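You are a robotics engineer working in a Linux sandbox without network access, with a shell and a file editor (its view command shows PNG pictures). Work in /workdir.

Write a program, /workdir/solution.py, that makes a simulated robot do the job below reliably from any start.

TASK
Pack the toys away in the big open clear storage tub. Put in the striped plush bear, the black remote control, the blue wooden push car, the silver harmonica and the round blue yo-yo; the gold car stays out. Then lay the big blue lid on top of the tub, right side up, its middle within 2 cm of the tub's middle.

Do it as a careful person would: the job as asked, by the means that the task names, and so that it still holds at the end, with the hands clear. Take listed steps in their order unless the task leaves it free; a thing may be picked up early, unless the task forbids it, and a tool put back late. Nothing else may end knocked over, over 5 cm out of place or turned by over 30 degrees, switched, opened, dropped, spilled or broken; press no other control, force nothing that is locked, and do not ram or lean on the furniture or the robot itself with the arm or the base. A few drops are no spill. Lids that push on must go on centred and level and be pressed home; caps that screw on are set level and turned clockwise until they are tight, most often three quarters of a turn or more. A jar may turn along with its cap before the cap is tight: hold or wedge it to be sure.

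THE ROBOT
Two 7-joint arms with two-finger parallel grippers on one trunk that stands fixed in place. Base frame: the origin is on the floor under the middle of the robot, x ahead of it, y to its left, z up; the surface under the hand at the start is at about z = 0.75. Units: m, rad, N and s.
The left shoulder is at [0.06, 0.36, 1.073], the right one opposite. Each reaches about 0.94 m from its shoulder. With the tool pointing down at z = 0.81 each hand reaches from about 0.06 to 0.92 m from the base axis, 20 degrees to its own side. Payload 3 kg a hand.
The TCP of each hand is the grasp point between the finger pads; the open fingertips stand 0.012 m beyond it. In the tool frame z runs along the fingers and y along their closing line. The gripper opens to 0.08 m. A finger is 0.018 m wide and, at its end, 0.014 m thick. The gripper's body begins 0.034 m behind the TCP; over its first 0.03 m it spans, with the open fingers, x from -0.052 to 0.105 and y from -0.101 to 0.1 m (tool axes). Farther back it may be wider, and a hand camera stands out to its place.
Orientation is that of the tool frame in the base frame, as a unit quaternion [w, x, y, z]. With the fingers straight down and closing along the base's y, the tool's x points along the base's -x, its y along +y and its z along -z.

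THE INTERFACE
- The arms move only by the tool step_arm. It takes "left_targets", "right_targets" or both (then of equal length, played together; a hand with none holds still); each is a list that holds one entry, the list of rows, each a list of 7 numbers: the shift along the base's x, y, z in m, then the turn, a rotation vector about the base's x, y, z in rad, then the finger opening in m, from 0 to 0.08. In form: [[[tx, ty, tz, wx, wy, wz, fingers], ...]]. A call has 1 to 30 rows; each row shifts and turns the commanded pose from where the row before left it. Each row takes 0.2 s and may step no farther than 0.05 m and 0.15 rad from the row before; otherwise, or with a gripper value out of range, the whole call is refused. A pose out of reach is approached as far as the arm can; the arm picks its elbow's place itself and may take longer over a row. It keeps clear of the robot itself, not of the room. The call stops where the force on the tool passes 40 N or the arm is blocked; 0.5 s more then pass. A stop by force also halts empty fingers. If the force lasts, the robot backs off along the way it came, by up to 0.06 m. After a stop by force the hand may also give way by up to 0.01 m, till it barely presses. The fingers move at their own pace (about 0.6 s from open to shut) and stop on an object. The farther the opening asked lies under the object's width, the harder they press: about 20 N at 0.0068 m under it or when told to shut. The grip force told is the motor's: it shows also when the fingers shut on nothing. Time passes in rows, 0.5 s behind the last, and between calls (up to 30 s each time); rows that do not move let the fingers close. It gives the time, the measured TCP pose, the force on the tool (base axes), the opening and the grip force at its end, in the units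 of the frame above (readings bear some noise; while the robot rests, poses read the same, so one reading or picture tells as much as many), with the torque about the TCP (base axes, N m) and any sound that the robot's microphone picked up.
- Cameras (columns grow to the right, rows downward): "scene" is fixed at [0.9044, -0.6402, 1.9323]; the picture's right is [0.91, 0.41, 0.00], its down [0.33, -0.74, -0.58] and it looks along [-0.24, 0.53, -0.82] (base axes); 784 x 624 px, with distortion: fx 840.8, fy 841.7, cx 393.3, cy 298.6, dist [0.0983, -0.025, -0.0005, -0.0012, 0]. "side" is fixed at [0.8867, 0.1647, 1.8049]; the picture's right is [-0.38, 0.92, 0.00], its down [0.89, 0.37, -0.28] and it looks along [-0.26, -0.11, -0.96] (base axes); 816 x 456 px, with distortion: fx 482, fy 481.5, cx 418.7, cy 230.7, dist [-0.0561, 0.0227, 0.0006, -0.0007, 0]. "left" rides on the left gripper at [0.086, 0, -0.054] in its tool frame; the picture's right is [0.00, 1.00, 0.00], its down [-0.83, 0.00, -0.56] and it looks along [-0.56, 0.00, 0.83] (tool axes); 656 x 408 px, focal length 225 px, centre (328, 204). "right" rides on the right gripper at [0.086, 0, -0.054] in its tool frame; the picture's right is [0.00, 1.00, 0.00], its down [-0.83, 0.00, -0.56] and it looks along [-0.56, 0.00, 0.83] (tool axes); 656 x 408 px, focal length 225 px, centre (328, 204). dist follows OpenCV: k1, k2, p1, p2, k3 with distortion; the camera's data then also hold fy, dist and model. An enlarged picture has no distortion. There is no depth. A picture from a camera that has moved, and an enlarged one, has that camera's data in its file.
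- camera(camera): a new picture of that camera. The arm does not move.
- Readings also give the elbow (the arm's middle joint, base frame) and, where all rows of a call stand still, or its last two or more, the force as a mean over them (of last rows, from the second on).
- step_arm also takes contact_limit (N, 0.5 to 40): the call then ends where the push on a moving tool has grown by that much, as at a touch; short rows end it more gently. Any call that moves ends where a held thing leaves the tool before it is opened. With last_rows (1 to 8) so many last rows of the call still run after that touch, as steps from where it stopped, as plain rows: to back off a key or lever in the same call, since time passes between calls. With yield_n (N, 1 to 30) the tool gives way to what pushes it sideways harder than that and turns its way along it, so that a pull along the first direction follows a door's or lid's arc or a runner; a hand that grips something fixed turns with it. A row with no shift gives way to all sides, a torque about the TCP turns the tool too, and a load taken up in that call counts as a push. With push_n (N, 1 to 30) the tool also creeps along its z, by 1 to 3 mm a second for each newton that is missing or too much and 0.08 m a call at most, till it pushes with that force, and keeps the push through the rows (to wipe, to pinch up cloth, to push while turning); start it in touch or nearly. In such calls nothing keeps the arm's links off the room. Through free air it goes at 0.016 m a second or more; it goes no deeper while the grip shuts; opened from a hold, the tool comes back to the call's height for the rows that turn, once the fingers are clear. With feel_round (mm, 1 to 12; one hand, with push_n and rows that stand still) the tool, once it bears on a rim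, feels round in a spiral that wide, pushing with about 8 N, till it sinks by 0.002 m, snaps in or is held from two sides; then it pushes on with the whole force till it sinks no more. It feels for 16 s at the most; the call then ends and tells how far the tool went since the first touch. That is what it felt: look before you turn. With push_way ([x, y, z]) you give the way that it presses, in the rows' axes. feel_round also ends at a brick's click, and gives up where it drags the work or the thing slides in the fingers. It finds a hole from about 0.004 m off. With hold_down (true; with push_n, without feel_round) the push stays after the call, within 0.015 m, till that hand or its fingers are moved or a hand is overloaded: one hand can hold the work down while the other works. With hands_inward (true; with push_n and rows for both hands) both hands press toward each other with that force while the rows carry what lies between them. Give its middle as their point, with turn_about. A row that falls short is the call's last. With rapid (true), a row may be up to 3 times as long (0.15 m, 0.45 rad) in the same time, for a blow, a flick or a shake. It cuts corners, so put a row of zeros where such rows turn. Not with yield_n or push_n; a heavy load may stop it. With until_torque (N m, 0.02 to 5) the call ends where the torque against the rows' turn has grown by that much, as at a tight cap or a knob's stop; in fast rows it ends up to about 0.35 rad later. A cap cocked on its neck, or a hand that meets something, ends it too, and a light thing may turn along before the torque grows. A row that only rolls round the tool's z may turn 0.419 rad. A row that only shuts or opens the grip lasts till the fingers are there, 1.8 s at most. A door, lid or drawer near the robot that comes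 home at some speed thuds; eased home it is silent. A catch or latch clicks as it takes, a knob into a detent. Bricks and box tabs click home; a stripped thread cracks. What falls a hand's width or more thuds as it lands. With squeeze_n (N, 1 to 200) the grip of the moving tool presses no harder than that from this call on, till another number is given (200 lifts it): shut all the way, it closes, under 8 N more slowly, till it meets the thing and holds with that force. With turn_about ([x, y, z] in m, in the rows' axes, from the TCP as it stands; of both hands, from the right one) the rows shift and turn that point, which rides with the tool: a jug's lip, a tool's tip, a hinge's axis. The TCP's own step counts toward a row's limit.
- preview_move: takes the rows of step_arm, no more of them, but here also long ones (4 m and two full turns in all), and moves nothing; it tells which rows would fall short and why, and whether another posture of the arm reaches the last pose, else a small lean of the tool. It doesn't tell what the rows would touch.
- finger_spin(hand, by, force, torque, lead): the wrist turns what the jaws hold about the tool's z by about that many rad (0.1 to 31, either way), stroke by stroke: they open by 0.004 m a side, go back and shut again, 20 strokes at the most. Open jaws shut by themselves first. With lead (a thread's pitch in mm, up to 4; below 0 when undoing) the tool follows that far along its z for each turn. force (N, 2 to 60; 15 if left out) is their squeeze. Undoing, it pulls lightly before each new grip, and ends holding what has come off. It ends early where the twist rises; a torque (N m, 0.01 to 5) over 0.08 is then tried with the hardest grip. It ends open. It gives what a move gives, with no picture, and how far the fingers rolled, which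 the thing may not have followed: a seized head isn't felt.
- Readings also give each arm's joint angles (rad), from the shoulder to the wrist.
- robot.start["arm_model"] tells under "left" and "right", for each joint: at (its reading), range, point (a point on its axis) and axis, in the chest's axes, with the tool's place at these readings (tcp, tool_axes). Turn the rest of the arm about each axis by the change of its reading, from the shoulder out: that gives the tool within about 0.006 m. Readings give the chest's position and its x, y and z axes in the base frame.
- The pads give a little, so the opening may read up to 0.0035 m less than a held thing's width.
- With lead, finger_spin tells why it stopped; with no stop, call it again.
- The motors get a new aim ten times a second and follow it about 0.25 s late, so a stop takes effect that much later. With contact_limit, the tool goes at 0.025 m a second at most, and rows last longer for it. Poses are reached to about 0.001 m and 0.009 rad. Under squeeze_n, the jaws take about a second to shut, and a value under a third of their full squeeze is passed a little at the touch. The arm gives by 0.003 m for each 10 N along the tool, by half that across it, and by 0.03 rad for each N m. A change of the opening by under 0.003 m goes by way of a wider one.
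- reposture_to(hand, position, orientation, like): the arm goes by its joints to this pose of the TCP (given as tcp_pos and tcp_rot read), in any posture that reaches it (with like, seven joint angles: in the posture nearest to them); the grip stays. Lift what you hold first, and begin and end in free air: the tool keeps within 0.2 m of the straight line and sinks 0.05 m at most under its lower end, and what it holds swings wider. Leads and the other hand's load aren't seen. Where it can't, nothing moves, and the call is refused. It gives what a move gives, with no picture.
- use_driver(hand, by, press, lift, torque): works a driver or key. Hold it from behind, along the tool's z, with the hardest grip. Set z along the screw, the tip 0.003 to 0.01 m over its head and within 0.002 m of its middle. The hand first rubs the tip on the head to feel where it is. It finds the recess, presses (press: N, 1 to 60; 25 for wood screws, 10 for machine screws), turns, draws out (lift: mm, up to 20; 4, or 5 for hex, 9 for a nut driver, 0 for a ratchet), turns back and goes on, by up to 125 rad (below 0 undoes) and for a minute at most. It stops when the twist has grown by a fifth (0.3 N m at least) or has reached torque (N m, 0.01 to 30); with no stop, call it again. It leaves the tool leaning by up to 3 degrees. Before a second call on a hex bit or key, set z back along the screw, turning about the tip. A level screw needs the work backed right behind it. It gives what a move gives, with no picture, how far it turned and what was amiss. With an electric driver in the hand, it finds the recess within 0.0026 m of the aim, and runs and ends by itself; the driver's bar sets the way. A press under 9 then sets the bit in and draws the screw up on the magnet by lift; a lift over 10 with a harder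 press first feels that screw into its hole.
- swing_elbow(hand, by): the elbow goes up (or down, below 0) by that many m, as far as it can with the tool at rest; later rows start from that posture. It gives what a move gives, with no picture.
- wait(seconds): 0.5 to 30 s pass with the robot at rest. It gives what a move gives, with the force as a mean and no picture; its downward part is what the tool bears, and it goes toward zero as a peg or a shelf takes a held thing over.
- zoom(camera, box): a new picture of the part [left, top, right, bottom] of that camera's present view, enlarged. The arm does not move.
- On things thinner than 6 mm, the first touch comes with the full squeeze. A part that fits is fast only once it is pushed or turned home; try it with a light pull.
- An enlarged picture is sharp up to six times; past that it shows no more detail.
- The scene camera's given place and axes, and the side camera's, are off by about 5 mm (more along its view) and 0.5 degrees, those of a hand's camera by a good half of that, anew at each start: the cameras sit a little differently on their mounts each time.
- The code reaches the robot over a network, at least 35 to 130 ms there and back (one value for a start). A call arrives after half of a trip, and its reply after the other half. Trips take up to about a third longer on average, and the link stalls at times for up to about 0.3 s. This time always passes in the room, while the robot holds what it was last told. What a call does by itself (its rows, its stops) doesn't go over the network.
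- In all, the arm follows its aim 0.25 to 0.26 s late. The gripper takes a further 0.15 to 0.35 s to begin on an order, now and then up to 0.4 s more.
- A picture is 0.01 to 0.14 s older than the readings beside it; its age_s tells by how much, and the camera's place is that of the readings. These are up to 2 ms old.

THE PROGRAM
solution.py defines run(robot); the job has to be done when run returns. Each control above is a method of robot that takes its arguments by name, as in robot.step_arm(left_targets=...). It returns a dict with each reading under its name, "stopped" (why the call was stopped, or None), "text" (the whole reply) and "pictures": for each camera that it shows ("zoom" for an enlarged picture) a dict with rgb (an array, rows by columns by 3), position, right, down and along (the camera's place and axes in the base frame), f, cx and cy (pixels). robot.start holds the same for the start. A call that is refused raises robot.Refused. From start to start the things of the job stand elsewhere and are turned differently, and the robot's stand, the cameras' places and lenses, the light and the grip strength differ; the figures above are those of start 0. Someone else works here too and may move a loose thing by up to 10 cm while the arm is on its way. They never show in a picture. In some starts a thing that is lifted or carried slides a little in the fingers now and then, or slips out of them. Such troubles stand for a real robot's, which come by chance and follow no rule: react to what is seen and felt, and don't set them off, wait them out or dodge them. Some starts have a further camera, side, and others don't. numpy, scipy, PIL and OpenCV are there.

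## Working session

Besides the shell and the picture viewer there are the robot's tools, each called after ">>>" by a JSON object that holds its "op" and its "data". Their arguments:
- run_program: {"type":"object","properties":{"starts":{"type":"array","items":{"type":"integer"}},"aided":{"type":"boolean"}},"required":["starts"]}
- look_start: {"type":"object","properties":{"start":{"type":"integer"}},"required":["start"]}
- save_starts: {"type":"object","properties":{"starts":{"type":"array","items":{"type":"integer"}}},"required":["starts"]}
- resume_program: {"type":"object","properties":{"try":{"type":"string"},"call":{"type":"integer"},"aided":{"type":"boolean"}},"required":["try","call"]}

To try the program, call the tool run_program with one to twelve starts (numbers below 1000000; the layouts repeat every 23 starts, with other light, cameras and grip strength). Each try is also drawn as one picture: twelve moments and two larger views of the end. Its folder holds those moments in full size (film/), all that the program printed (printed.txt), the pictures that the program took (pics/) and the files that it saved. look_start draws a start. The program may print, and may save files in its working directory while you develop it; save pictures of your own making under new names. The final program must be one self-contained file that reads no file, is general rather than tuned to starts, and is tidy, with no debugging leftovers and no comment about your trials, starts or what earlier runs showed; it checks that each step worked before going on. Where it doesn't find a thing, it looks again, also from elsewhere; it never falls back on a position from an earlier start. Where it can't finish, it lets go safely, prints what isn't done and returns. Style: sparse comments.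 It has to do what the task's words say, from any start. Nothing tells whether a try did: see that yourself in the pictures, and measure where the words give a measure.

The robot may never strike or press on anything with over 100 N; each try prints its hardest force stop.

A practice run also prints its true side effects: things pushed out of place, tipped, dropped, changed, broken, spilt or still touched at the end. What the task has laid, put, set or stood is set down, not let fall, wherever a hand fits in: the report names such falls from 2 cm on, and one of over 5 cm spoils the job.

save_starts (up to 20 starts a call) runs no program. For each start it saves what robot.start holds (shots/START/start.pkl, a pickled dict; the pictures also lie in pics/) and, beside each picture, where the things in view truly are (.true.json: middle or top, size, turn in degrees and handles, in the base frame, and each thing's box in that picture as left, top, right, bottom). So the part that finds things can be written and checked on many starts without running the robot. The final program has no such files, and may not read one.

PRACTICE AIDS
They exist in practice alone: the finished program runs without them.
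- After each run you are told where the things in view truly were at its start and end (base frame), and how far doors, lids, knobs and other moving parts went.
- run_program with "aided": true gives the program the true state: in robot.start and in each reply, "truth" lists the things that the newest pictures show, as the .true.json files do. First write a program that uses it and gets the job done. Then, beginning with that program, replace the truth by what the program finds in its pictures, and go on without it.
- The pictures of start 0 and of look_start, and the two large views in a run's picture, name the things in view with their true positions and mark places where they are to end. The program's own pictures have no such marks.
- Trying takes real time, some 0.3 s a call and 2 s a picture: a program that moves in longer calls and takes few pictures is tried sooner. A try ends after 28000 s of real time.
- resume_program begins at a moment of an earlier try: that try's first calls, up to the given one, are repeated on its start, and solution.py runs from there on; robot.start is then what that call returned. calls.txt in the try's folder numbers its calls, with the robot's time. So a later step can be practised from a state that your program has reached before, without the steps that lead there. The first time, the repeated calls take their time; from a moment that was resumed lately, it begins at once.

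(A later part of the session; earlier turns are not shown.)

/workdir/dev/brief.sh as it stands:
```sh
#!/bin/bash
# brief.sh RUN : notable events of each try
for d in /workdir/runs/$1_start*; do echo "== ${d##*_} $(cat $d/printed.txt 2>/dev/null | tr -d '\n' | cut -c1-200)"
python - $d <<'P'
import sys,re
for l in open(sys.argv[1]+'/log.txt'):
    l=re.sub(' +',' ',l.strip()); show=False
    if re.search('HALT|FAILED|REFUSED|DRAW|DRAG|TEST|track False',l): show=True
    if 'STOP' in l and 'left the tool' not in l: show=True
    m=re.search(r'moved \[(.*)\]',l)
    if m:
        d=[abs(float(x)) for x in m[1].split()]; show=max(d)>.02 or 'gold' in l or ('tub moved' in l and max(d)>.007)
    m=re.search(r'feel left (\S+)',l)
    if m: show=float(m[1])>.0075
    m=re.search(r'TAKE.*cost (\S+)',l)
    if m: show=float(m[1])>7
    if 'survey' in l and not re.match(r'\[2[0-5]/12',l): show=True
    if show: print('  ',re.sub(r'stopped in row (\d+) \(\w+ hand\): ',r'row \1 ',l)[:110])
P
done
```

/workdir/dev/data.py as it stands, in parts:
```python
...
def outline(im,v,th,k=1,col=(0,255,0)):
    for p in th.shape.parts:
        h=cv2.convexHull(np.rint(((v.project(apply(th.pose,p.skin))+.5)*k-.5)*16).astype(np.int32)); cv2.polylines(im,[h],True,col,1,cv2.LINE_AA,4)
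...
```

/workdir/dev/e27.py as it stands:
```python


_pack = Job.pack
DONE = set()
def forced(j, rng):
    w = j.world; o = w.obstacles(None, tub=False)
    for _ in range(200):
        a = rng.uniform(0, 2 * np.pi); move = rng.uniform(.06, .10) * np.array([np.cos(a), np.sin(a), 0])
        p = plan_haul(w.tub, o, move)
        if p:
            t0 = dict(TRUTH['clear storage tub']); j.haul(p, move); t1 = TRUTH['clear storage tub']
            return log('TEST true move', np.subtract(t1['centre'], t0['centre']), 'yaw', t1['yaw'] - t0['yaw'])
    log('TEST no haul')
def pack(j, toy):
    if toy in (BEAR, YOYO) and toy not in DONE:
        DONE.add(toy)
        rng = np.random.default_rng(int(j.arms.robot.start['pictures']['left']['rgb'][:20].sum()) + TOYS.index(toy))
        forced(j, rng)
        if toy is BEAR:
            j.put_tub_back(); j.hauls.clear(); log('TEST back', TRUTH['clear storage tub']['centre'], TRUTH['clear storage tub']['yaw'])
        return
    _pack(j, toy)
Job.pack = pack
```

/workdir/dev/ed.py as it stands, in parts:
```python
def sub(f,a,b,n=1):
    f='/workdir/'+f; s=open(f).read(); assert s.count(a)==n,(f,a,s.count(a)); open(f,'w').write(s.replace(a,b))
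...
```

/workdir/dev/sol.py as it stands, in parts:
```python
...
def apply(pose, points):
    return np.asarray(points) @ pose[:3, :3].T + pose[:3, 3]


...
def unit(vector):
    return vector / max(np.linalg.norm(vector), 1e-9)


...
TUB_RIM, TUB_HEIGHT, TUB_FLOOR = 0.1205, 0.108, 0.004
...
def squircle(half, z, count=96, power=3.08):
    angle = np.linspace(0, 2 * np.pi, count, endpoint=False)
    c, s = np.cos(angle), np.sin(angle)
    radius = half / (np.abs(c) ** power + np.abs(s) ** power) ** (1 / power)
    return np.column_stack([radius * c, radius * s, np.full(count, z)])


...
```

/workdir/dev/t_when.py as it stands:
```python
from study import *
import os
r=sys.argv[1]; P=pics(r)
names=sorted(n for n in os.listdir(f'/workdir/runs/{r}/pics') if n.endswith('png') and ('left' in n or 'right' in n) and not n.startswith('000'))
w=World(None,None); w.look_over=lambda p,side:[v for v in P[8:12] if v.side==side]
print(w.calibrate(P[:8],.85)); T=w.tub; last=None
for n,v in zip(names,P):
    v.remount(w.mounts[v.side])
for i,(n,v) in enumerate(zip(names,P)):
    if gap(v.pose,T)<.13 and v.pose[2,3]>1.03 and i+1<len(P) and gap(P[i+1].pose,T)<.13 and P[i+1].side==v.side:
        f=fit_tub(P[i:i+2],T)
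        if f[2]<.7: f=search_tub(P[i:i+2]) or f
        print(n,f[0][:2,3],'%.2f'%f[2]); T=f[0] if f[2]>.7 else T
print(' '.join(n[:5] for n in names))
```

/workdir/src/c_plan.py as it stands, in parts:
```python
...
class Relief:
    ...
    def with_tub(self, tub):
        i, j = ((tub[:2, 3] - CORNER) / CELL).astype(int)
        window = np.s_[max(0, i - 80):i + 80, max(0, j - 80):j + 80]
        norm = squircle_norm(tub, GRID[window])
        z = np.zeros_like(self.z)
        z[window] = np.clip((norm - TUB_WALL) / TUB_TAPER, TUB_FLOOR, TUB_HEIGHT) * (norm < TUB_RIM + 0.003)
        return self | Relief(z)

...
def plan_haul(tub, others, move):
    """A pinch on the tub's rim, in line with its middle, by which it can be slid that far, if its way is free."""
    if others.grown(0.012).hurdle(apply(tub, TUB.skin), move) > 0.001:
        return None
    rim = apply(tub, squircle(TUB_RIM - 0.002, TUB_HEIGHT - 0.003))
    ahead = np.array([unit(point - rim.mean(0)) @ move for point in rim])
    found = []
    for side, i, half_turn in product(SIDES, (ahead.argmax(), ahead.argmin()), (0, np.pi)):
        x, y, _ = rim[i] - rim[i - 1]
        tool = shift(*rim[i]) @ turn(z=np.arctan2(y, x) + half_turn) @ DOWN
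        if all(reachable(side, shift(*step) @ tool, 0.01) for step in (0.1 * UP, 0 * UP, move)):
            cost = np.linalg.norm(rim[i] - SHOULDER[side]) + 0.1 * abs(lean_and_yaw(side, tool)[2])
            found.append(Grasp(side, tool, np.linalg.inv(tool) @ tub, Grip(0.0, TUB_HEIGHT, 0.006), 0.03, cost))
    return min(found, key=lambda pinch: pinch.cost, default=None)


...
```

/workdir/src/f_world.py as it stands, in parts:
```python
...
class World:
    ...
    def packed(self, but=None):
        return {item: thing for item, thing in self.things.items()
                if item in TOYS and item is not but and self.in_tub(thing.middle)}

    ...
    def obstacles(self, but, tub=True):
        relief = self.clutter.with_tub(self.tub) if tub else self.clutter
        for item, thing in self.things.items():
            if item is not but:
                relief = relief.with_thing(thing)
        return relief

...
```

>>> {"op": "run_program", "data": {"starts": [3,7,12], "aided": true}}

```text
start 3: the program ran to its end; ended at 510 s after 217 calls; force stops 0; side effects: none; picture: runs/078_start3/film.png
truly, at the start (base frame, m): striped plush bear middle [0.715, -0.239, 0.78]; clear storage tub middle [0.567, 0.218, 0.804], turned -142.0 degrees; blue wooden push car middle [0.864, 0.319, 0.785], turned -51.0 degrees; black remote control middle [0.725, -0.071, 0.765], turned 92.0 degrees; yo-yo middle [0.88, 0.033, 0.768], turned 162.0 degrees; harmonica middle [0.837, -0.095, 0.76], turned -87.0 degrees; blue tub lid middle [0.42, -0.184, 0.757], turned -90.0 degrees
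truly, at the end (base frame, m): striped plush bear middle [0.608, 0.171, 0.786]; clear storage tub middle [0.564, 0.222, 0.804], turned -143.0 degrees; blue wooden push car middle [0.521, 0.264, 0.789], turned 39.0 degrees; black remote control middle [0.534, 0.204, 0.769], turned 40.0 degrees; yo-yo middle [0.616, 0.247, 0.772], turned -135.0 degrees; harmonica middle [0.535, 0.199, 0.795], turned 37.0 degrees; blue tub lid middle [0.563, 0.222, 0.857], turned -52.0 degrees; sponge middle [0.6, 0.645, 0.766]; battery middle [0.61, 0.505, 0.761], turned -3.0 degrees; battery middle [0.61, 0.47, 0.761], turned 0.0 degrees; plastic cup middle [0.725, 0.67, 0.8], turned -90.0 degrees; white battery tray middle [0.61, 0.47, 0.757], turned -90.0 degrees; battery middle [0.61, 0.435, 0.761], turned 3.0 degrees; rear axle middle [0.713, -0.425, 0.765], turned to -0.0 degrees (shut 0.0, open 360.0); surface spray bottle trigger middle [0.894, 0.67, 0.93], turned to -0.0 degrees (shut 0.0, open 20.0); small steel screwdriver middle [0.741, -0.529, 0.754], turned -149.0 degrees
truly, parts that move: orange forward key slides from 0 (shut) to 2 (open) mm: -0 at the start, -0 to -0 on the way, -0 at the end; rear axle turns from 0 (shut) to 360 (open) degrees: -0 at the start, -0 to -0 on the way, -0 at the end; left car door turns from 0 (shut) to 60 (open) degrees: 0 at the start, 0 to 0 on the way, 0 at the end; right car door turns from 0 (shut) to 60 (open) degrees: 0 at the start, 0 to 0 on the way, 0 at the end; rear push car wheels turns from 0 (shut) to 360 (open) degrees: 0 at the start, -3.7 to 11.4 on the way, 9.8 at the end; front push car wheels turns from 0 (shut) to 360 (open) degrees: 0 at the start, -1.2 to 42 on the way, 39.3 at the end; left front wheel turns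 from 0 (shut) to 360 (open) degrees: 0 at the start, 0 to 0 on the way, 0 at the end; clear pencil case lid turns from 0 (shut) to 110 (open) degrees: 134.7 at the start, 134.7 to 134.7 on the way, 134.7 at the end

start 7: the program ran to its end; ended at 488 s after 212 calls; force stops 0; side effects: none; picture: runs/078_start7/film.png
truly, at the start (base frame, m): striped plush bear middle [0.641, -0.214, 0.78]; clear storage tub middle [0.57, 0.151, 0.804], turned 86.0 degrees; blue wooden push car middle [0.742, 0.348, 0.785], turned -33.0 degrees; black remote control middle [0.771, -0.181, 0.765], turned -108.0 degrees; yo-yo middle [0.884, 0.127, 0.768], turned 110.0 degrees; harmonica middle [0.884, 0.028, 0.76], turned 141.0 degrees; blue tub lid middle [0.401, -0.14, 0.757], turned -90.0 degrees; black reverse key middle [0.758, -0.175, 0.766], slid to -0.0 (shut 0.0, open 0.002); orange forward key middle [0.766, -0.145, 0.767], slid to -0.0 (shut 0.0, open 0.002); left car door middle [0.751, -0.347, 0.779], turned to 0.0 degrees (shut 0.0, open 60.0); battery middle [0.56, 0.435, 0.761], turned 3.0 degrees; gold toy car middle [0.746, -0.381, 0.781], turned -89.0 degrees; rear axle middle [0.694, -0.382, 0.765], turned to -0.0 degrees (shut 0.0, open 360.0); battery middle [0.56, 0.47, 0.761], turned 0.0 degrees; left front wheel middle [0.798, -0.344, 0.765], turned to 0.0 degrees (shut 0.0, open 360.0); rear push car wheels middle [0.71, 0.369, 0.766], turned to 0.0 degrees (shut 0.0, open 360.0)
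truly, at the end (base frame, m): striped plush bear middle [0.506, 0.174, 0.784]; clear storage tub middle [0.571, 0.155, 0.804], turned 75.0 degrees; blue wooden push car middle [0.624, 0.156, 0.789], turned 75.0 degrees; black remote control middle [0.585, 0.184, 0.769], turned -104.0 degrees; yo-yo middle [0.556, 0.098, 0.772], turned 38.0 degrees; harmonica middle [0.587, 0.2, 0.795], turned 75.0 degrees; blue tub lid middle [0.571, 0.155, 0.857], turned -104.0 degrees; sponge middle [0.55, 0.645, 0.766]; plastic cup middle [0.675, 0.67, 0.8], turned -90.0 degrees; battery middle [0.56, 0.505, 0.761], turned -3.0 degrees; battery middle [0.56, 0.47, 0.761], turned 0.0 degrees; white battery tray middle [0.56, 0.47, 0.757], turned -90.0 degrees; battery middle [0.56, 0.435, 0.761], turned 3.0 degrees; surface spray bottle trigger middle [0.844, 0.67, 0.93], turned to -0.0 degrees (shut 0.0, open 20.0); kitchen scale tare button middle [0.729, 0.47, 0.769], slid to -0.0 (shut 0.0, open 0.002); small steel screwdriver middle [0.721, -0.485, 0.754], turned -149.0 degrees
truly, parts that move: black reverse key slides from 0 (shut) to 2 (open) mm: -0 at the start, -0 to -0 on the way, -0 at the end; orange forward key slides from 0 (shut) to 2 (open) mm: -0 at the start, -0 to -0 on the way, -0 at the end; left car door turns from 0 (shut) to 60 (open) degrees: 0 at the start, 0 to 0 on the way, 0 at the end; rear axle turns from 0 (shut) to 360 (open) degrees: -0 at the start, -0 to -0 on the way, -0 at the end; left front wheel turns from 0 (shut) to 360 (open) degrees: 0 at the start, 0 to 0 on the way, 0 at the end; rear push car wheels turns from 0 (shut) to 360 (open) degrees: 0 at the start, -0.4 to 13.3 on the way, 13.3 at the end; front push car wheels turns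 from 0 (shut) to 360 (open) degrees: 0 at the start, -5 to 9.9 on the way, 9.9 at the end; right car door turns from 0 (shut) to 60 (open) degrees: 0 at the start, 0 to 0 on the way, 0 at the end

start 12: the program ran to its end; ended at 515 s after 226 calls; force stops 0; side effects: none; picture: runs/078_start12/film.png
truly, at the start (base frame, m): striped plush bear middle [0.666, -0.042, 0.78]; clear storage tub middle [0.565, 0.298, 0.804], turned -88.0 degrees; blue wooden push car middle [0.823, 0.409, 0.785], turned 92.0 degrees; black remote control middle [0.823, -0.047, 0.765], turned -55.0 degrees; yo-yo middle [0.803, 0.07, 0.768], turned 51.0 degrees; harmonica middle [0.731, 0.117, 0.76], turned -88.0 degrees; blue tub lid middle [0.42, -0.037, 0.757], turned -90.0 degrees; battery middle [0.61, 0.485, 0.761], turned 3.0 degrees; battery middle [0.61, 0.52, 0.761], turned 0.0 degrees; white battery tray middle [0.61, 0.52, 0.757], turned -90.0 degrees; battery middle [0.61, 0.555, 0.761], turned -3.0 degrees; kitchen scale tare button middle [0.779, 0.52, 0.769], slid to -0.0 (shut 0.0, open 0.002)
truly, at the end (base frame, m): striped plush bear middle [0.563, 0.361, 0.784]; clear storage tub middle [0.564, 0.295, 0.804], turned -87.0 degrees; blue wooden push car middle [0.56, 0.237, 0.789], turned -177.0 degrees; black remote control middle [0.528, 0.292, 0.769], turned 2.0 degrees; yo-yo middle [0.631, 0.31, 0.772], turned 55.0 degrees; harmonica middle [0.529, 0.293, 0.795], turned -178.0 degrees; blue tub lid middle [0.563, 0.295, 0.857], turned -86.0 degrees; battery middle [0.61, 0.555, 0.761], turned -3.0 degrees; sponge middle [0.6, 0.695, 0.766]; battery middle [0.61, 0.52, 0.761], turned 0.0 degrees; white battery tray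 middle [0.61, 0.52, 0.757], turned -90.0 degrees; battery middle [0.61, 0.485, 0.761], turned 3.0 degrees; plastic cup middle [0.725, 0.72, 0.8], turned -90.0 degrees; kitchen scale tare button middle [0.779, 0.52, 0.769], slid to -0.0 (shut 0.0, open 0.002); surface spray bottle trigger middle [0.894, 0.72, 0.93], turned to -0.0 degrees (shut 0.0, open 20.0); pink plush flower middle [0.7, -0.85, 0.768]
truly, parts that move: kitchen scale tare button slides from 0 (shut) to 2 (open) mm: -0 at the start, -0 to -0 on the way, -0 at the end; rear axle turns from 0 (shut) to 360 (open) degrees: -0 at the start, -0 to -0 on the way, -0 at the end; left car door turns from 0 (shut) to 60 (open) degrees: 0 at the start, 0 to 0 on the way, 0 at the end; left front wheel turns from 0 (shut) to 360 (open) degrees: 0 at the start, 0 to 0 on the way, 0 at the end; right car door turns from 0 (shut) to 60 (open) degrees: 0 at the start, 0 to 0 on the way, 0 at the end; rear push car wheels turns from 0 (shut) to 360 (open) degrees: 0 at the start, -5.8 to 2.5 on the way, -4.9 at the end; right front wheel turns from 0 (shut) to 360 (open) degrees: 0 at the start, 0 to 0 on the way, 0 at the end; black reverse key slides from 0 (shut) to 2 (open) mm: -0 at the start, -0 to -0 on the way, -0 at the end
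```

```bash
cd /workdir && dev/brief.sh 078
```

```text
== start12 
   [27/14] TEST HAUL left [0.446 0.293 0.855] [-0.062 -0.002 0. ] yaw 2.219
   [33/15] t 76 clear storage tub moved [-0.061 -0.002 -0.001] tilt 0
   [33/15] TEST rim 0.006 [-0.2, 0.5, 0.5]
   [39/17] track False tub e[63 2] y0
   [39/17] TEST hauled [-0.063 -0.002 0. ] yaw 2.092
   [39/17] TEST true move [-0.063 -0.002 0. ] yaw 0.000
   [39/17] TEST HAUL left [0.383 0.292 0.855] [ 0.063 0.002 -0. ] yaw 2.092
   [45/18] t 104 clear storage tub moved [0.064 0.001 0. ] tilt 0
   [45/18] TEST rim 0.006 [0.4, -0.1, 0.2]
   [51/20] track False tub e[-63 -1] y0
   [51/20] TEST hauled [-0.001 -0. 0. ] yaw 2.255
   [51/20] TEST back [0.564, 0.297, 0.804] -88.000
   [92/30] DRAW [-0.091 0.018 0. ] 0.002
   [175/49] TEST no haul
== start3 
   [27/14] TEST HAUL left [0.54 0.343 0.855] [ 0.022 -0.092 0. ] yaw 38.437
   [33/15] t 79 clear storage tub moved [ 0.023 -0.093 0. ] tilt 0
   [33/15] TEST rim 0.006 [0.9, 1.9, 1.8]
   [39/17] track False tub e[-22 91] y0
   [39/17] TEST hauled [ 0.021 -0.091 0. ] yaw 37.948
   [39/17] TEST true move [ 0.021 -0.091 0. ] yaw 0.000
   [39/17] TEST HAUL left [0.561 0.252 0.855] [-0.021 0.091 -0. ] yaw 37.948
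   [45/18] t 108 clear storage tub moved [-0.023 0.091 0. ] tilt 0
   [45/18] TEST rim 0.005 [0.0, -1.3, 2.8]
   [51/20] track False tub e[ 23 -94] y1
   [51/20] TEST hauled [-0.004 0.004 0. ] yaw 37.309
   [51/20] TEST back [0.564, 0.221, 0.804] -143.000
   [116/37] DRAG True harmonica right cost 4.938 x 0.000 at [ 0.842 -0.098 0.785] lean [ -9. -12.] [-0.058 0.004 
   [124/37] feel left 0.015
   [125/37] t 304 harmonica moved [-0.056 0.006 0. ] tilt 0
   [160/46] TEST no haul
== start7 
   [27/14] TEST HAUL left [0.488 0.257 0.855] [ 0.044 -0.057 0. ] yaw -3.727
   [32/15] t 76 clear storage tub moved [-0.025 -0.011 0. ] tilt 0
   [33/15] t 81 clear storage tub moved [ 0.046 -0.058 0. ] tilt 0
   [33/15] TEST rim 0.006 [-0.6, -0.3, 2.1]
   [39/17] track False tub e[-20 68] y11
   [39/17] TEST hauled [ 0.02 -0.069 0. ] yaw -15.229
   [39/17] TEST true move [ 0.02 -0.068 0. ] yaw -11.000
   [39/17] TEST HAUL left [0.557 0.207 0.855] [-0.02 0.069 -0. ] yaw -15.229
   [45/18] t 109 clear storage tub moved [-0.019 0.071 0. ] tilt 0
   [45/18] TEST rim 0.005 [0.7, 0.1, -0.4]
   [51/20] track False tub e[ 19 -73] y-0
   [51/20] TEST hauled [0.001 0.004 0. ] yaw -14.818
   [51/20] TEST back [0.571, 0.155, 0.804] 75.000
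   [132/40] DRAW [-0.055 0.244 0. ] 0.041
   [162/49] TEST no haul
```

```bash
cd /workdir && grep -n -A8 "^def squircle(" src/b_models.py; cat dev/ed.py; python3 - <<'E'
p='src/f_world.py'; s=open(p).read()
old='''        relief = self.clutter.with_tub(self.tub) if tub else self.clutter
        for item, thing in self.things.items():
            if item is not but:
'''
new='''        relief = self.clutter.with_tub(self.tub) if tub else self.clutter
        for item, thing in self.things.items():
            if item is not but and (tub or item not in self.packed()):
'''
assert old in s
open(p,'w').write(s.replace(old,new))
E
cat dev/t_room.py
```

```text
162:def squircle(half, z, count=96, power=3.08):
163-    angle = np.linspace(0, 2 * np.pi, count, endpoint=False)
164-    c, s = np.cos(angle), np.sin(angle)
165-    radius = half / (np.abs(c) ** power + np.abs(s) ** power) ** (1 / power)
166-    return np.column_stack([radius * c, radius * s, np.full(count, z)])
167-
168-
169-TUB = Shape([("milky", np.vstack([squircle(0.099, 0), squircle(0.123, TUB_HEIGHT)]))])
170-LID_RINGS = (0.1269, 0), (0.1259, 0.0115), (0.122, 0.014), (0.117, 0.014), (0.112, 0.014)
def sub(f,a,b,n=1):
    f='/workdir/'+f; s=open(f).read(); assert s.count(a)==n,(f,a,s.count(a)); open(f,'w').write(s.replace(a,b))
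def between(f,a,b,new):
    f='/workdir/'+f; s=open(f).read(); i=s.index(a); j=s.index(b,i+1) if b else len(s); open(f,'w').write(s[:i]+new+s[j:])
from study import *
R=[r for f in (0,1) for r in pickle.load(open(f'/workdir/dev/study{f}.pkl','rb')) if r['cost']>8]
R.sort(key=lambda r:(r['toy'],r['k']))
R.insert(0,dict(k=3,toy='yo-yo',pose=on_table(.937,.114,0),norm=.4,reach=.911))
for r in R[int(sys.argv[1])::2]:
    toy=ITEMS[r['toy']]; w=world(r['k'],toy); th=Sighting(w.things[toy].shape,r['pose']); o=w.obstacles(toy)
    G=grasps(toy,th,o,[]); c=G[0].cost if G else np.inf; d=plan_drag(toy,th,o,w.tub,[],True)
    if c<16 or d and d[0].cost<c/2: continue
    t=time.time(); m=plan_room(toy,th,w.obstacles(toy,False),w.tub,c/2); t=time.time()-t; s=''
    if m:
        w.tub=shift(*m[1])@w.tub; o=w.obstacles(toy); G=grasps(toy,th,o,[]); dr=plan_draw(th,G,o,w.tub); d2=plan_drag(toy,th,o,w.tub,[],True)
        s=(m[0].side,m[1][:2],'then grip %.0f'%G[0].cost,dr and ('%.0f'%dr[0].cost,dr[1][:2],'%.3f'%dr[2]),d2 and '%.0f'%d2[0].cost)
    print(r['k'],r['toy'],th.pose[:2,3],'n%.3f r%.3f'%(r['norm'],r['reach']),'grip %.0f drag %.0f'%(c,d[0].cost if d else 999),'|',*s,'%.1fs'%t,flush=True)
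```

```bash
cd /workdir/dev && python3 - <<'E'
from ed import *
sub('src/c_plan.py','''    rim = apply(tub, squircle(TUB_RIM - 0.002, TUB_HEIGHT - 0.003))
    ahead = np.array([unit(point - rim.mean(0)) @ move for point in rim])
''','''    outline = squircle(TUB_RIM - 0.002, TUB_HEIGHT - 0.003)
    # A pinch on a corner would twist the tub.
    rim, flank = apply(tub, outline), np.abs(outline[:, :2]).min(1) < 0.07
    ahead = flank * [unit(point - rim.mean(0)) @ move for point in rim]
''')
sub('src/c_plan.py','x, y, _ = rim[i] - rim[i - 1]','x, y, _ = rim[(i + 1) % len(rim)] - rim[i - 1]')
E
cd /workdir; sed -i 's/if toy in (BEAR, YOYO) and/if toy in (YOYO,) and/' dev/e27.py; dev/build.sh dev/truthpose.py dev/aid2.py dev/e27.py; ls runs/075_start394/pics | grep png | sed -n 30,75p | tr '\n' ' '; cd dev; python3 t_when.py 075_start394 2>&1 | tail -8
```

```text
098_left.png 101_left.png 113_left.png 115_left.png 130_right.png 133_right.png 136_left.png 138_left.png 142_right.png 145_right.png 150_right.png 162_left.png 164_left.png 168_left.png 171_left.png 178_left.png 181_left.png 185_left.png 187_left.png 190_left.png 193_left.png 202_left.png 204_left.png 206_left.png 208_left.png 210_left.png 212_left.png 216_left.png 226_left.png 228_left.png 230_left.png 232_left.png 247_left.png 249_left.png 251_left.png 253_left.png 258_left.png 270_left.png 272_left.png 275_left.png 277_left.png 280_left.png 283_left.png 304_right.png 306_right.png 311_left.png 210_left.png [0.565 0.218] 0.96
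230_left.png [0.53  0.249] 0.96
251_left.png [0.53  0.249] 0.96
275_left.png [0.53  0.249] 0.95
311_left.png [0.53  0.249] 0.96
333_left.png [0.53  0.249] 0.97
360_left.png [0.528 0.251] 0.86
002_l 003_r 006_l 007_r 009_l 010_r 013_l 014_r 018_l 020_l 025_r 027_r 031_l 034_l 041_r 045_r 050_r 064_l 067_l 070_l 073_l 077_l 089_l 092_l 094_l 098_l 101_l 113_l 115_l 130_r 133_r 136_l 138_l 142_r 145_r 150_r 162_l 164_l 168_l 171_l 178_l 181_l 185_l 187_l 190_l 193_l 202_l 204_l 206_l 208_l 210_l 212_l 216_l 226_l 228_l 230_l 232_l 247_l 249_l 251_l 253_l 258_l 270_l 272_l 275_l 277_l 280_l 283_l 304_r 306_r 311_l 313_l 317_r 320_r 323_r 333_l 337_l 339_l 342_l 346_r 349_r 351_r 355_r 360_l 362_l
```

>>> {"op": "run_program", "data": {"starts": [3,7,12,16,20,9], "aided": true}}

```text
start 3: the program ran to its end; ended at 519 s after 215 calls; force stops 0; side effects: none; picture: runs/079_start3/film.png
truly, at the start (base frame, m): striped plush bear middle [0.715, -0.239, 0.78]; clear storage tub middle [0.567, 0.218, 0.804], turned -142.0 degrees; blue wooden push car middle [0.864, 0.319, 0.785], turned -51.0 degrees; black remote control middle [0.725, -0.071, 0.765], turned 92.0 degrees; yo-yo middle [0.88, 0.033, 0.768], turned 162.0 degrees; harmonica middle [0.837, -0.095, 0.76], turned -87.0 degrees; blue tub lid middle [0.42, -0.184, 0.757], turned -90.0 degrees
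truly, at the end (base frame, m): striped plush bear middle [0.616, 0.18, 0.785]; clear storage tub middle [0.566, 0.227, 0.804], turned -134.0 degrees; blue wooden push car middle [0.519, 0.251, 0.789], turned 50.0 degrees; black remote control middle [0.549, 0.205, 0.769], turned 46.0 degrees; yo-yo middle [0.612, 0.272, 0.772], turned -138.0 degrees; harmonica middle [0.553, 0.204, 0.795], turned 48.0 degrees; blue tub lid middle [0.566, 0.227, 0.857], turned -44.0 degrees; sponge middle [0.6, 0.645, 0.766]; battery middle [0.61, 0.505, 0.761], turned -3.0 degrees; battery middle [0.61, 0.47, 0.761], turned 0.0 degrees; plastic cup middle [0.725, 0.67, 0.8], turned -90.0 degrees; white battery tray middle [0.61, 0.47, 0.757], turned -90.0 degrees; battery middle [0.61, 0.435, 0.761], turned 3.0 degrees; rear axle middle [0.713, -0.425, 0.765], turned to -0.0 degrees (shut 0.0, open 360.0); surface spray bottle trigger middle [0.894, 0.67, 0.93], turned to -0.0 degrees (shut 0.0, open 20.0); small steel screwdriver middle [0.741, -0.529, 0.754], turned -149.0 degrees
truly, parts that move: orange forward key slides from 0 (shut) to 2 (open) mm: -0 at the start, -0 to -0 on the way, -0 at the end; rear axle turns from 0 (shut) to 360 (open) degrees: -0 at the start, -0 to -0 on the way, -0 at the end; left car door turns from 0 (shut) to 60 (open) degrees: 0 at the start, 0 to 0 on the way, 0 at the end; right car door turns from 0 (shut) to 60 (open) degrees: 0 at the start, 0 to 0 on the way, 0 at the end; rear push car wheels turns from 0 (shut) to 360 (open) degrees: 0 at the start, -6.8 to 6.5 on the way, -1.5 at the end; front push car wheels turns from 0 (shut) to 360 (open) degrees: 0 at the start, -7 to 15.7 on the way, 13.9 at the end; left front wheel turns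 from 0 (shut) to 360 (open) degrees: 0 at the start, 0 to 0 on the way, 0 at the end; clear pencil case lid turns from 0 (shut) to 110 (open) degrees: 134.7 at the start, 134.7 to 134.7 on the way, 134.7 at the end

start 7: the program ran to its end; ended at 656 s after 269 calls; force stops 0; side effects: none; picture: runs/079_start7/film.png
truly, at the start (base frame, m): striped plush bear middle [0.641, -0.214, 0.78]; clear storage tub middle [0.57, 0.151, 0.804], turned 86.0 degrees; blue wooden push car middle [0.742, 0.348, 0.785], turned -33.0 degrees; black remote control middle [0.771, -0.181, 0.765], turned -108.0 degrees; yo-yo middle [0.884, 0.127, 0.768], turned 110.0 degrees; harmonica middle [0.884, 0.028, 0.76], turned 141.0 degrees; blue tub lid middle [0.401, -0.14, 0.757], turned -90.0 degrees; black reverse key middle [0.758, -0.175, 0.766], slid to -0.0 (shut 0.0, open 0.002); orange forward key middle [0.766, -0.145, 0.767], slid to -0.0 (shut 0.0, open 0.002); left car door middle [0.751, -0.347, 0.779], turned to 0.0 degrees (shut 0.0, open 60.0); battery middle [0.56, 0.435, 0.761], turned 3.0 degrees; gold toy car middle [0.746, -0.381, 0.781], turned -89.0 degrees; rear axle middle [0.694, -0.382, 0.765], turned to -0.0 degrees (shut 0.0, open 360.0); battery middle [0.56, 0.47, 0.761], turned 0.0 degrees; left front wheel middle [0.798, -0.344, 0.765], turned to 0.0 degrees (shut 0.0, open 360.0); rear push car wheels middle [0.71, 0.369, 0.766], turned to 0.0 degrees (shut 0.0, open 360.0)
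truly, at the end (base frame, m): striped plush bear middle [0.589, 0.212, 0.785]; clear storage tub middle [0.577, 0.144, 0.804], turned 80.0 degrees; blue wooden push car middle [0.559, 0.1, 0.789], turned 174.0 degrees; black remote control middle [0.546, 0.156, 0.769], turned -6.0 degrees; yo-yo middle [0.648, 0.158, 0.772], turned -82.0 degrees; harmonica middle [0.542, 0.155, 0.795], turned 169.0 degrees; blue tub lid middle [0.577, 0.144, 0.857], turned -101.0 degrees; sponge middle [0.55, 0.645, 0.766]; plastic cup middle [0.675, 0.67, 0.8], turned -90.0 degrees; battery middle [0.56, 0.505, 0.761], turned -3.0 degrees; battery middle [0.56, 0.47, 0.761], turned 0.0 degrees; white battery tray middle [0.56, 0.47, 0.757], turned -90.0 degrees; battery middle [0.56, 0.435, 0.761], turned 3.0 degrees; surface spray bottle trigger middle [0.844, 0.67, 0.93], turned to -0.0 degrees (shut 0.0, open 20.0); kitchen scale tare button middle [0.729, 0.47, 0.769], slid to -0.0 (shut 0.0, open 0.002); small steel screwdriver middle [0.721, -0.485, 0.754], turned -149.0 degrees
truly, parts that move: black reverse key slides from 0 (shut) to 2 (open) mm: -0 at the start, -0 to -0 on the way, -0 at the end; orange forward key slides from 0 (shut) to 2 (open) mm: -0 at the start, -0 to -0 on the way, -0 at the end; left car door turns from 0 (shut) to 60 (open) degrees: 0 at the start, 0 to 0 on the way, 0 at the end; rear axle turns from 0 (shut) to 360 (open) degrees: -0 at the start, -0 to -0 on the way, -0 at the end; left front wheel turns from 0 (shut) to 360 (open) degrees: 0 at the start, 0 to 0 on the way, 0 at the end; rear push car wheels turns from 0 (shut) to 360 (open) degrees: 0 at the start, -9.7 to 21.7 on the way, 16.8 at the end; front push car wheels turns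 from 0 (shut) to 360 (open) degrees: 0 at the start, -16.4 to 14.7 on the way, 9.7 at the end; right car door turns from 0 (shut) to 60 (open) degrees: 0 at the start, 0 to 0 on the way, 0 at the end

start 12: the program ran to its end; ended at 510 s after 225 calls; force stops 0; side effects: none; picture: runs/079_start12/film.png
truly, at the start (base frame, m): striped plush bear middle [0.666, -0.042, 0.78]; clear storage tub middle [0.565, 0.298, 0.804], turned -88.0 degrees; blue wooden push car middle [0.823, 0.409, 0.785], turned 92.0 degrees; black remote control middle [0.823, -0.047, 0.765], turned -55.0 degrees; yo-yo middle [0.803, 0.07, 0.768], turned 51.0 degrees; harmonica middle [0.731, 0.117, 0.76], turned -88.0 degrees; blue tub lid middle [0.42, -0.037, 0.757], turned -90.0 degrees; battery middle [0.61, 0.485, 0.761], turned 3.0 degrees; battery middle [0.61, 0.52, 0.761], turned 0.0 degrees; white battery tray middle [0.61, 0.52, 0.757], turned -90.0 degrees; battery middle [0.61, 0.555, 0.761], turned -3.0 degrees; kitchen scale tare button middle [0.779, 0.52, 0.769], slid to -0.0 (shut 0.0, open 0.002)
truly, at the end (base frame, m): striped plush bear middle [0.512, 0.299, 0.784]; clear storage tub middle [0.574, 0.289, 0.804], turned -95.0 degrees; blue wooden push car middle [0.633, 0.274, 0.789], turned -100.0 degrees; black remote control middle [0.576, 0.266, 0.769], turned -97.0 degrees; yo-yo middle [0.584, 0.36, 0.772], turned -126.0 degrees; harmonica middle [0.577, 0.249, 0.795], turned 84.0 degrees; blue tub lid middle [0.574, 0.289, 0.857], turned -96.0 degrees; battery middle [0.61, 0.555, 0.761], turned -3.0 degrees; sponge middle [0.6, 0.695, 0.766]; battery middle [0.61, 0.52, 0.761], turned 0.0 degrees; white battery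 tray middle [0.61, 0.52, 0.757], turned -90.0 degrees; battery middle [0.61, 0.485, 0.761], turned 3.0 degrees; plastic cup middle [0.725, 0.72, 0.8], turned -90.0 degrees; kitchen scale tare button middle [0.779, 0.52, 0.769], slid to -0.0 (shut 0.0, open 0.002); surface spray bottle trigger middle [0.894, 0.72, 0.93], turned to -0.0 degrees (shut 0.0, open 20.0); orange forward key middle [0.564, 0.3, 0.77], slid to -0.0 (shut 0.0, open 0.002)
truly, parts that move: kitchen scale tare button slides from 0 (shut) to 2 (open) mm: -0 at the start, -0 to -0 on the way, -0 at the end; rear axle turns from 0 (shut) to 360 (open) degrees: -0 at the start, -0 to -0 on the way, -0 at the end; left car door turns from 0 (shut) to 60 (open) degrees: 0 at the start, 0 to 0 on the way, 0 at the end; left front wheel turns from 0 (shut) to 360 (open) degrees: 0 at the start, 0 to 0 on the way, 0 at the end; right car door turns from 0 (shut) to 60 (open) degrees: 0 at the start, 0 to 0 on the way, 0 at the end; rear push car wheels turns from 0 (shut) to 360 (open) degrees: 0 at the start, -1.8 to 10.3 on the way, 8.5 at the end; right front wheel turns from 0 (shut) to 360 (open) degrees: 0 at the start, 0 to 0 on the way, 0 at the end; black reverse key slides from 0 (shut) to 2 (open) mm: -0 at the start, -0 to -0 on the way, -0 at the end

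start 16: the program ran to its end; ended at 545 s after 236 calls; force stops 0; side effects: none; picture: runs/079_start16/film.png
truly, at the start (base frame, m): striped plush bear middle [0.587, -0.162, 0.78]; clear storage tub middle [0.556, 0.192, 0.804], turned 172.0 degrees; blue wooden push car middle [0.773, 0.149, 0.785], turned 87.0 degrees; black remote control middle [0.756, -0.26, 0.765], turned -6.0 degrees; yo-yo middle [0.896, 0.031, 0.768], turned 78.0 degrees; harmonica middle [0.768, -0.097, 0.76], turned 129.0 degrees; blue tub lid middle [0.37, -0.23, 0.757], turned -90.0 degrees; battery middle [0.56, 0.385, 0.761], turned 3.0 degrees; battery middle [0.56, 0.42, 0.761], turned 0.0 degrees; white battery tray middle [0.56, 0.42, 0.757], turned -90.0 degrees; battery middle [0.56, 0.455, 0.761], turned -3.0 degrees; orange forward key middle [0.722, -0.272, 0.767], slid to -0.0 (shut 0.0, open 0.002); black reverse key middle [0.753, -0.274, 0.766], slid to -0.0 (shut 0.0, open 0.002); front push car wheels middle [0.775, 0.187, 0.766], turned to 0.0 degrees (shut 0.0, open 360.0); kitchen scale tare button middle [0.729, 0.42, 0.769], slid to -0.0 (shut 0.0, open 0.002); left car door middle [0.72, -0.437, 0.779], turned to 0.0 degrees (shut 0.0, open 60.0)
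truly, at the end (base frame, m): striped plush bear middle [0.468, 0.22, 0.785]; clear storage tub middle [0.535, 0.205, 0.804], turned 167.0 degrees; blue wooden push car middle [0.593, 0.206, 0.789], turned 78.0 degrees; black remote control middle [0.553, 0.237, 0.769], turned -102.0 degrees; yo-yo middle [0.515, 0.144, 0.772], turned -34.0 degrees; harmonica middle [0.55, 0.244, 0.795], turned 78.0 degrees; blue tub lid middle [0.535, 0.205, 0.857], turned -102.0 degrees; sponge middle [0.55, 0.595, 0.766]; plastic cup middle [0.675, 0.62, 0.8], turned -90.0 degrees; battery middle [0.56, 0.455, 0.761], turned -3.0 degrees; surface spray bottle trigger middle [0.844, 0.62, 0.93], turned to -0.0 degrees (shut 0.0, open 20.0); rear axle middle [0.663, -0.471, 0.765], turned to -0.0 degrees (shut 0.0, open 360.0); battery middle [0.56, 0.42, 0.761], turned 0.0 degrees; right car door middle [0.721, -0.504, 0.779], turned to 0.0 degrees (shut 0.0, open 60.0); white battery tray middle [0.56, 0.42, 0.757], turned -90.0 degrees; small steel screwdriver middle [0.69, -0.575, 0.754], turned -149.0 degrees
truly, parts that move: orange forward key slides from 0 (shut) to 2 (open) mm: -0 at the start, -0 to -0 on the way, -0 at the end; black reverse key slides from 0 (shut) to 2 (open) mm: -0 at the start, -0 to -0 on the way, -0 at the end; front push car wheels turns from 0 (shut) to 360 (open) degrees: 0 at the start, 0 to 25.4 on the way, 10.2 at the end; kitchen scale tare button slides from 0 (shut) to 2 (open) mm: -0 at the start, -0 to -0 on the way, -0 at the end; left car door turns from 0 (shut) to 60 (open) degrees: 0 at the start, 0 to 0 on the way, 0 at the end; rear axle turns from 0 (shut) to 360 (open) degrees: -0 at the start, -0 to -0 on the way, -0 at the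 end; rear push car wheels turns from 0 (shut) to 360 (open) degrees: 0 at the start, -2.3 to 19.9 on the way, -0.2 at the end; clear pencil case lid turns from 0 (shut) to 110 (open) degrees: 134.7 at the start, 134.7 to 134.7 on the way, 134.7 at the end

start 20: the program ran to its end; ended at 477 s after 213 calls; force stops 0; side effects: none; picture: runs/079_start20/film.png
truly, at the start (base frame, m): striped plush bear middle [0.502, -0.37, 0.78]; clear storage tub middle [0.487, 0.186, 0.804], turned 109.0 degrees; blue wooden push car middle [0.852, 0.381, 0.785], turned -1.0 degrees; black remote control middle [0.713, -0.092, 0.765], turned 3.0 degrees; yo-yo middle [0.875, 0.132, 0.768], turned 96.0 degrees; harmonica middle [0.691, 0.054, 0.76], turned -64.0 degrees; blue tub lid middle [0.37, -0.167, 0.757], turned -90.0 degrees; battery middle [0.56, 0.485, 0.761], turned 3.0 degrees; battery middle [0.56, 0.52, 0.761], turned 0.0 degrees; white battery tray middle [0.56, 0.52, 0.757], turned -90.0 degrees; rear push car wheels middle [0.814, 0.381, 0.766], turned to 0.0 degrees (shut 0.0, open 360.0); kitchen scale tare button middle [0.729, 0.52, 0.769], slid to -0.0 (shut 0.0, open 0.002); battery middle [0.56, 0.555, 0.761], turned -3.0 degrees; left car door middle [0.72, -0.375, 0.779], turned to 0.0 degrees (shut 0.0, open 60.0); front push car wheels middle [0.89, 0.38, 0.766], turned to 0.0 degrees (shut 0.0, open 360.0); rear axle middle [0.663, -0.409, 0.765], turned to -0.0 degrees (shut 0.0, open 360.0)
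truly, at the end (base frame, m): striped plush bear middle [0.414, 0.161, 0.785]; clear storage tub middle [0.477, 0.189, 0.804], turned 117.0 degrees; blue wooden push car middle [0.525, 0.226, 0.789], turned -58.0 degrees; black remote control middle [0.47, 0.225, 0.769], turned -63.0 degrees; yo-yo middle [0.499, 0.135, 0.772], turned 16.0 degrees; harmonica middle [0.464, 0.226, 0.795], turned -63.0 degrees; blue tub lid middle [0.477, 0.189, 0.857], turned -63.0 degrees; battery middle [0.56, 0.555, 0.761], turned -3.0 degrees; sponge middle [0.55, 0.695, 0.766]; battery middle [0.56, 0.52, 0.761], turned 0.0 degrees; white battery tray middle [0.56, 0.52, 0.757], turned -90.0 degrees; battery middle [0.56, 0.485, 0.761], turned 3.0 degrees; plastic cup middle [0.675, 0.72, 0.8], turned -90.0 degrees; surface spray bottle trigger middle [0.844, 0.72, 0.93], turned to -0.0 degrees (shut 0.0, open 20.0); kitchen scale tare button middle [0.729, 0.52, 0.769], slid to -0.0 (shut 0.0, open 0.002); small steel screwdriver middle [0.691, -0.513, 0.754], turned -149.0 degrees
truly, parts that move: rear push car wheels turns from 0 (shut) to 360 (open) degrees: 0 at the start, -1.3 to 11.6 on the way, 9.6 at the end; kitchen scale tare button slides from 0 (shut) to 2 (open) mm: -0 at the start, -0 to -0 on the way, -0 at the end; left car door turns from 0 (shut) to 60 (open) degrees: 0 at the start, 0 to 0 on the way, 0 at the end; front push car wheels turns from 0 (shut) to 360 (open) degrees: 0 at the start, -0.1 to 34 on the way, 34 at the end; rear axle turns from 0 (shut) to 360 (open) degrees: -0 at the start, -0 to -0 on the way, -0 at the end; right car door turns from 0 (shut) to 60 (open) degrees: 0 at the start, 0 to 0 on the way, 0 at the end; left front wheel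 turns from 0 (shut) to 360 (open) degrees: 0 at the start, 0 to 0 on the way, 0 at the end; orange forward key slides from 0 (shut) to 2 (open) mm: -0 at the start, -0 to -0 on the way, -0 at the end

start 9: the program ran to its end; ended at 465 s after 200 calls; force stops 0; side effects: none; picture: runs/079_start9/film.png
truly, at the start (base frame, m): striped plush bear middle [0.675, -0.039, 0.78]; clear storage tub middle [0.453, 0.13, 0.804], turned -90.0 degrees; blue wooden push car middle [0.676, 0.138, 0.785], turned 19.0 degrees; black remote control middle [0.651, -0.289, 0.765], turned -177.0 degrees; yo-yo middle [0.791, 0.268, 0.768], turned -146.0 degrees; harmonica middle [0.835, 0.084, 0.76], turned -133.0 degrees; blue tub lid middle [0.333, -0.19, 0.757], turned -90.0 degrees; black reverse key middle [0.652, -0.275, 0.766], slid to -0.0 (shut 0.0, open 0.002); orange forward key middle [0.683, -0.272, 0.767], slid to -0.0 (shut 0.0, open 0.002); left car door middle [0.684, -0.397, 0.779], turned to 0.0 degrees (shut 0.0, open 60.0); gold toy car middle [0.679, -0.431, 0.781], turned -89.0 degrees; left front wheel middle [0.731, -0.394, 0.765], turned to 0.0 degrees (shut 0.0, open 360.0); rear axle middle [0.627, -0.432, 0.765], turned to -0.0 degrees (shut 0.0, open 360.0); right car door middle [0.685, -0.464, 0.779], turned to 0.0 degrees (shut 0.0, open 60.0); battery middle [0.56, 0.385, 0.761], turned 3.0 degrees; battery middle [0.56, 0.42, 0.761], turned 0.0 degrees
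truly, at the end (base frame, m): striped plush bear middle [0.457, 0.066, 0.785]; clear storage tub middle [0.452, 0.133, 0.804], turned -91.0 degrees; blue wooden push car middle [0.439, 0.188, 0.789], turned 4.0 degrees; black remote control middle [0.42, 0.127, 0.769], turned 1.0 degrees; yo-yo middle [0.519, 0.129, 0.772], turned 26.0 degrees; harmonica middle [0.417, 0.126, 0.795], turned -1.0 degrees; blue tub lid middle [0.453, 0.133, 0.857], turned -92.0 degrees; sponge middle [0.55, 0.595, 0.766]; plastic cup middle [0.675, 0.62, 0.8], turned -90.0 degrees; battery middle [0.56, 0.455, 0.761], turned -3.0 degrees; small steel screwdriver middle [0.654, -0.535, 0.754], turned -149.0 degrees; right car door middle [0.685, -0.464, 0.779], turned to 0.0 degrees (shut 0.0, open 60.0); battery middle [0.56, 0.42, 0.761], turned 0.0 degrees; rear axle middle [0.627, -0.432, 0.765], turned to -0.0 degrees (shut 0.0, open 360.0); white battery tray middle [0.56, 0.42, 0.757], turned -90.0 degrees; gold toy car middle [0.679, -0.431, 0.781], turned -89.0 degrees
truly, parts that move: black reverse key slides from 0 (shut) to 2 (open) mm: -0 at the start, -0 to -0 on the way, -0 at the end; orange forward key slides from 0 (shut) to 2 (open) mm: -0 at the start, -0 to -0 on the way, -0 at the end; left car door turns from 0 (shut) to 60 (open) degrees: 0 at the start, 0 to 0 on the way, 0 at the end; left front wheel turns from 0 (shut) to 360 (open) degrees: 0 at the start, 0 to 0 on the way, 0 at the end; rear axle turns from 0 (shut) to 360 (open) degrees: -0 at the start, -0 to -0 on the way, -0 at the end; right car door turns from 0 (shut) to 60 (open) degrees: 0 at the start, 0 to 0 on the way, 0 at the end; rear push car wheels turns from 0 (shut) to 360 (open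) degrees: -0 at the start, -6.5 to 5.7 on the way, -6.5 at the end; front push car wheels turns from 0 (shut) to 360 (open) degrees: -0 at the start, -0 to 8.6 on the way, 2.4 at the end
```

```bash
cd /workdir && dev/brief.sh 079 | grep -v "track False"
```

```text
== start12 
   [57/21] t 129 black remote control moved [-0.059 -0.005 0.001] tilt 0
   [58/21] t 134 black remote control moved [-0.026 -0.002 0. ] tilt 0
   [63/23] HALT the remote control is not where it was
   [134/42] TEST HAUL left [0.507 0.183 0.855] [-0.063 -0.071 0. ] yaw 2.211
   [140/43] t 323 clear storage tub moved [-0.054 -0.075 0. ] tilt 0
   [140/43] TEST rim 0.006 [-0.7, 2.0, 2.6]
   [146/45] TEST hauled [-0.055 -0.077 0. ] yaw -1.529
   [146/45] TEST true move [-0.055 -0.077 0. ] yaw -3.000
   [169/52] TEST HAUL left [0.445 0.11 0.855] [ 0.055 0.077 -0. ] yaw -1.566
   [175/53] t 409 clear storage tub moved [0.062 0.071 0. ] tilt 0
   [175/53] TEST rim 0.006 [-1.1, -1.8, 0.8]
   [181/55] TEST hauled [ 0.005 -0.008 0. ] yaw -5.246
   [188/57] HALT row 26 the held thing left the tool; the commanded pose is now the measured
== start16 
   [54/21] HALT row 10 the held thing left the tool; the commanded pose is now the measured
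   [136/40] TEST HAUL left [0.435 0.169 0.855] [-0.083 -0.017 0. ] yaw 82.097
   [142/41] t 332 clear storage tub moved [-0.08 -0.025 0. ] tilt 0
   [142/41] TEST rim 0.006 [2.0, 1.9, 5.1]
   [148/43] TEST hauled [-0.082 -0.026 0. ] yaw 77.866
   [148/43] TEST true move [-0.081 -0.025 0. ] yaw -4.000
   [164/47] DRAW [-0.038 0.029 0. ] 0.002
   [165/47] t 383 clear storage tub moved [-0.017 0.013 0. ] tilt 0
   [197/56] TEST HAUL left [0.334 0.147 0.855] [ 0.082 0.026 -0. ] yaw 79.540
   [203/57] t 480 clear storage tub moved [0.081 0.023 0. ] tilt 0
   [203/57] TEST rim 0.005 [-2.1, -1.4, 0.9]
   [209/59] TEST hauled [-0.003 -0.004 0. ] yaw 77.571
== start20 
   [114/34] TEST HAUL left [0.403 0.088 0.855] [0.045 0.063 0. ] yaw 19.553
   [120/35] t 290 clear storage tub moved [0.041 0.066 0. ] tilt 0
   [120/35] TEST rim 0.005 [-0.2, -1.6, 1.9]
   [128/37] TEST hauled [0.036 0.067 0. ] yaw 23.213
   [128/37] TEST true move [0.035 0.067 0. ] yaw 4.000
   [135/40] t 318 yo-yo moved [-0.038 0.023 0. ] tilt 0
   [141/42] HALT the yo-yo is not where it was
   [167/51] TEST HAUL left [0.445 0.151 0.855] [-0.036 -0.067 -0. ] yaw 23.201
   [173/52] t 402 clear storage tub moved [-0.041 -0.066 0. ] tilt 0
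   [173/52] TEST rim 0.005 [1.2, 2.6, 1.9]
   [181/54] TEST hauled [-0.01 0.003 0. ] yaw 27.134
== start3 
   [89/29] DRAG True harmonica right cost 4.938 x 0.000 at [ 0.842 -0.098 0.785] lean [ -9. -12.] [-0.058 0.004 0
   [97/29] feel left 0.015
   [98/29] t 245 harmonica moved [-0.056 0.004 0. ] tilt 0
   [133/38] TEST HAUL left [0.445 0.265 0.855] [-0.059 0.011 0. ] yaw 38.596
   [139/39] t 347 clear storage tub moved [-0.059 0.013 0. ] tilt 0
   [139/39] TEST rim 0.005 [2.1, 0.6, -0.5]
   [145/41] TEST hauled [-0.059 0.02 0. ] yaw 42.537
   [145/41] TEST true move [-0.059 0.02 0. ] yaw 3.000
   [168/48] TEST HAUL left [0.383 0.277 0.855] [ 0.059 -0.02 -0. ] yaw 42.517
   [174/49] t 436 clear storage tub moved [ 0.061 -0.018 0. ] tilt 0
   [174/49] TEST rim 0.005 [-1.9, -1.6, 3.3]
   [180/51] TEST hauled [0. 0.009 0. ] yaw 45.828
== start7 
   [53/20] t 133 black remote control moved [0.022 0.08 0.001] tilt 0
   [59/22] HALT the remote control is not where it was
   [75/28] DRAW [-0.033 0.001 0. ] 0.002
   [141/45] DRAW [-0.064 0.244 0. ] 0.041
   [171/54] TEST HAUL left [0.498 0.043 0.855] [0.052 0.069 0. ] yaw -3.687
   [177/55] t 435 clear storage tub moved [0.055 0.069 0. ] tilt 0
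   [177/55] TEST rim 0.006 [-0.7, -1.9, 2.3]
   [183/57] TEST hauled [0.059 0.061 0. ] yaw -6.665
   [183/57] TEST true move [0.058 0.062 0. ] yaw -3.000
   [193/61] DRAW [-0.165 -0.166 0. ] 0.084
   [234/70] TEST HAUL left [0.551 0.109 0.855] [-0.059 -0.061 -0. ] yaw -6.819
   [240/71] t 599 clear storage tub moved [-0.055 -0.061 0. ] tilt 0
   [240/71] TEST rim 0.005 [1.0, -0.2, 0.4]
   [246/73] TEST hauled [ 0.006 -0.007 0. ] yaw -10.535
== start9 
   [124/35] TEST HAUL left [0.476 0.25 0.855] [0.014 0.075 0. ] yaw -0.036
   [130/36] t 314 clear storage tub moved [0.015 0.074 0. ] tilt 0
   [130/36] TEST rim 0.005 [1.5, -2.0, 3.1]
   [136/38] TEST hauled [0.016 0.076 0. ] yaw 0.096
   [136/38] TEST true move [0.015 0.075 0. ] yaw 0.000
   [160/45] TEST HAUL left [0.492 0.325 0.855] [-0.016 -0.076 -0. ] yaw -0.229
   [166/46] t 398 clear storage tub moved [-0.016 -0.073 0. ] tilt 0
   [166/46] TEST rim 0.005 [0.4, 1.9, 2.6]
   [172/48] TEST hauled [-0.001 0.002 0. ] yaw -0.526
```

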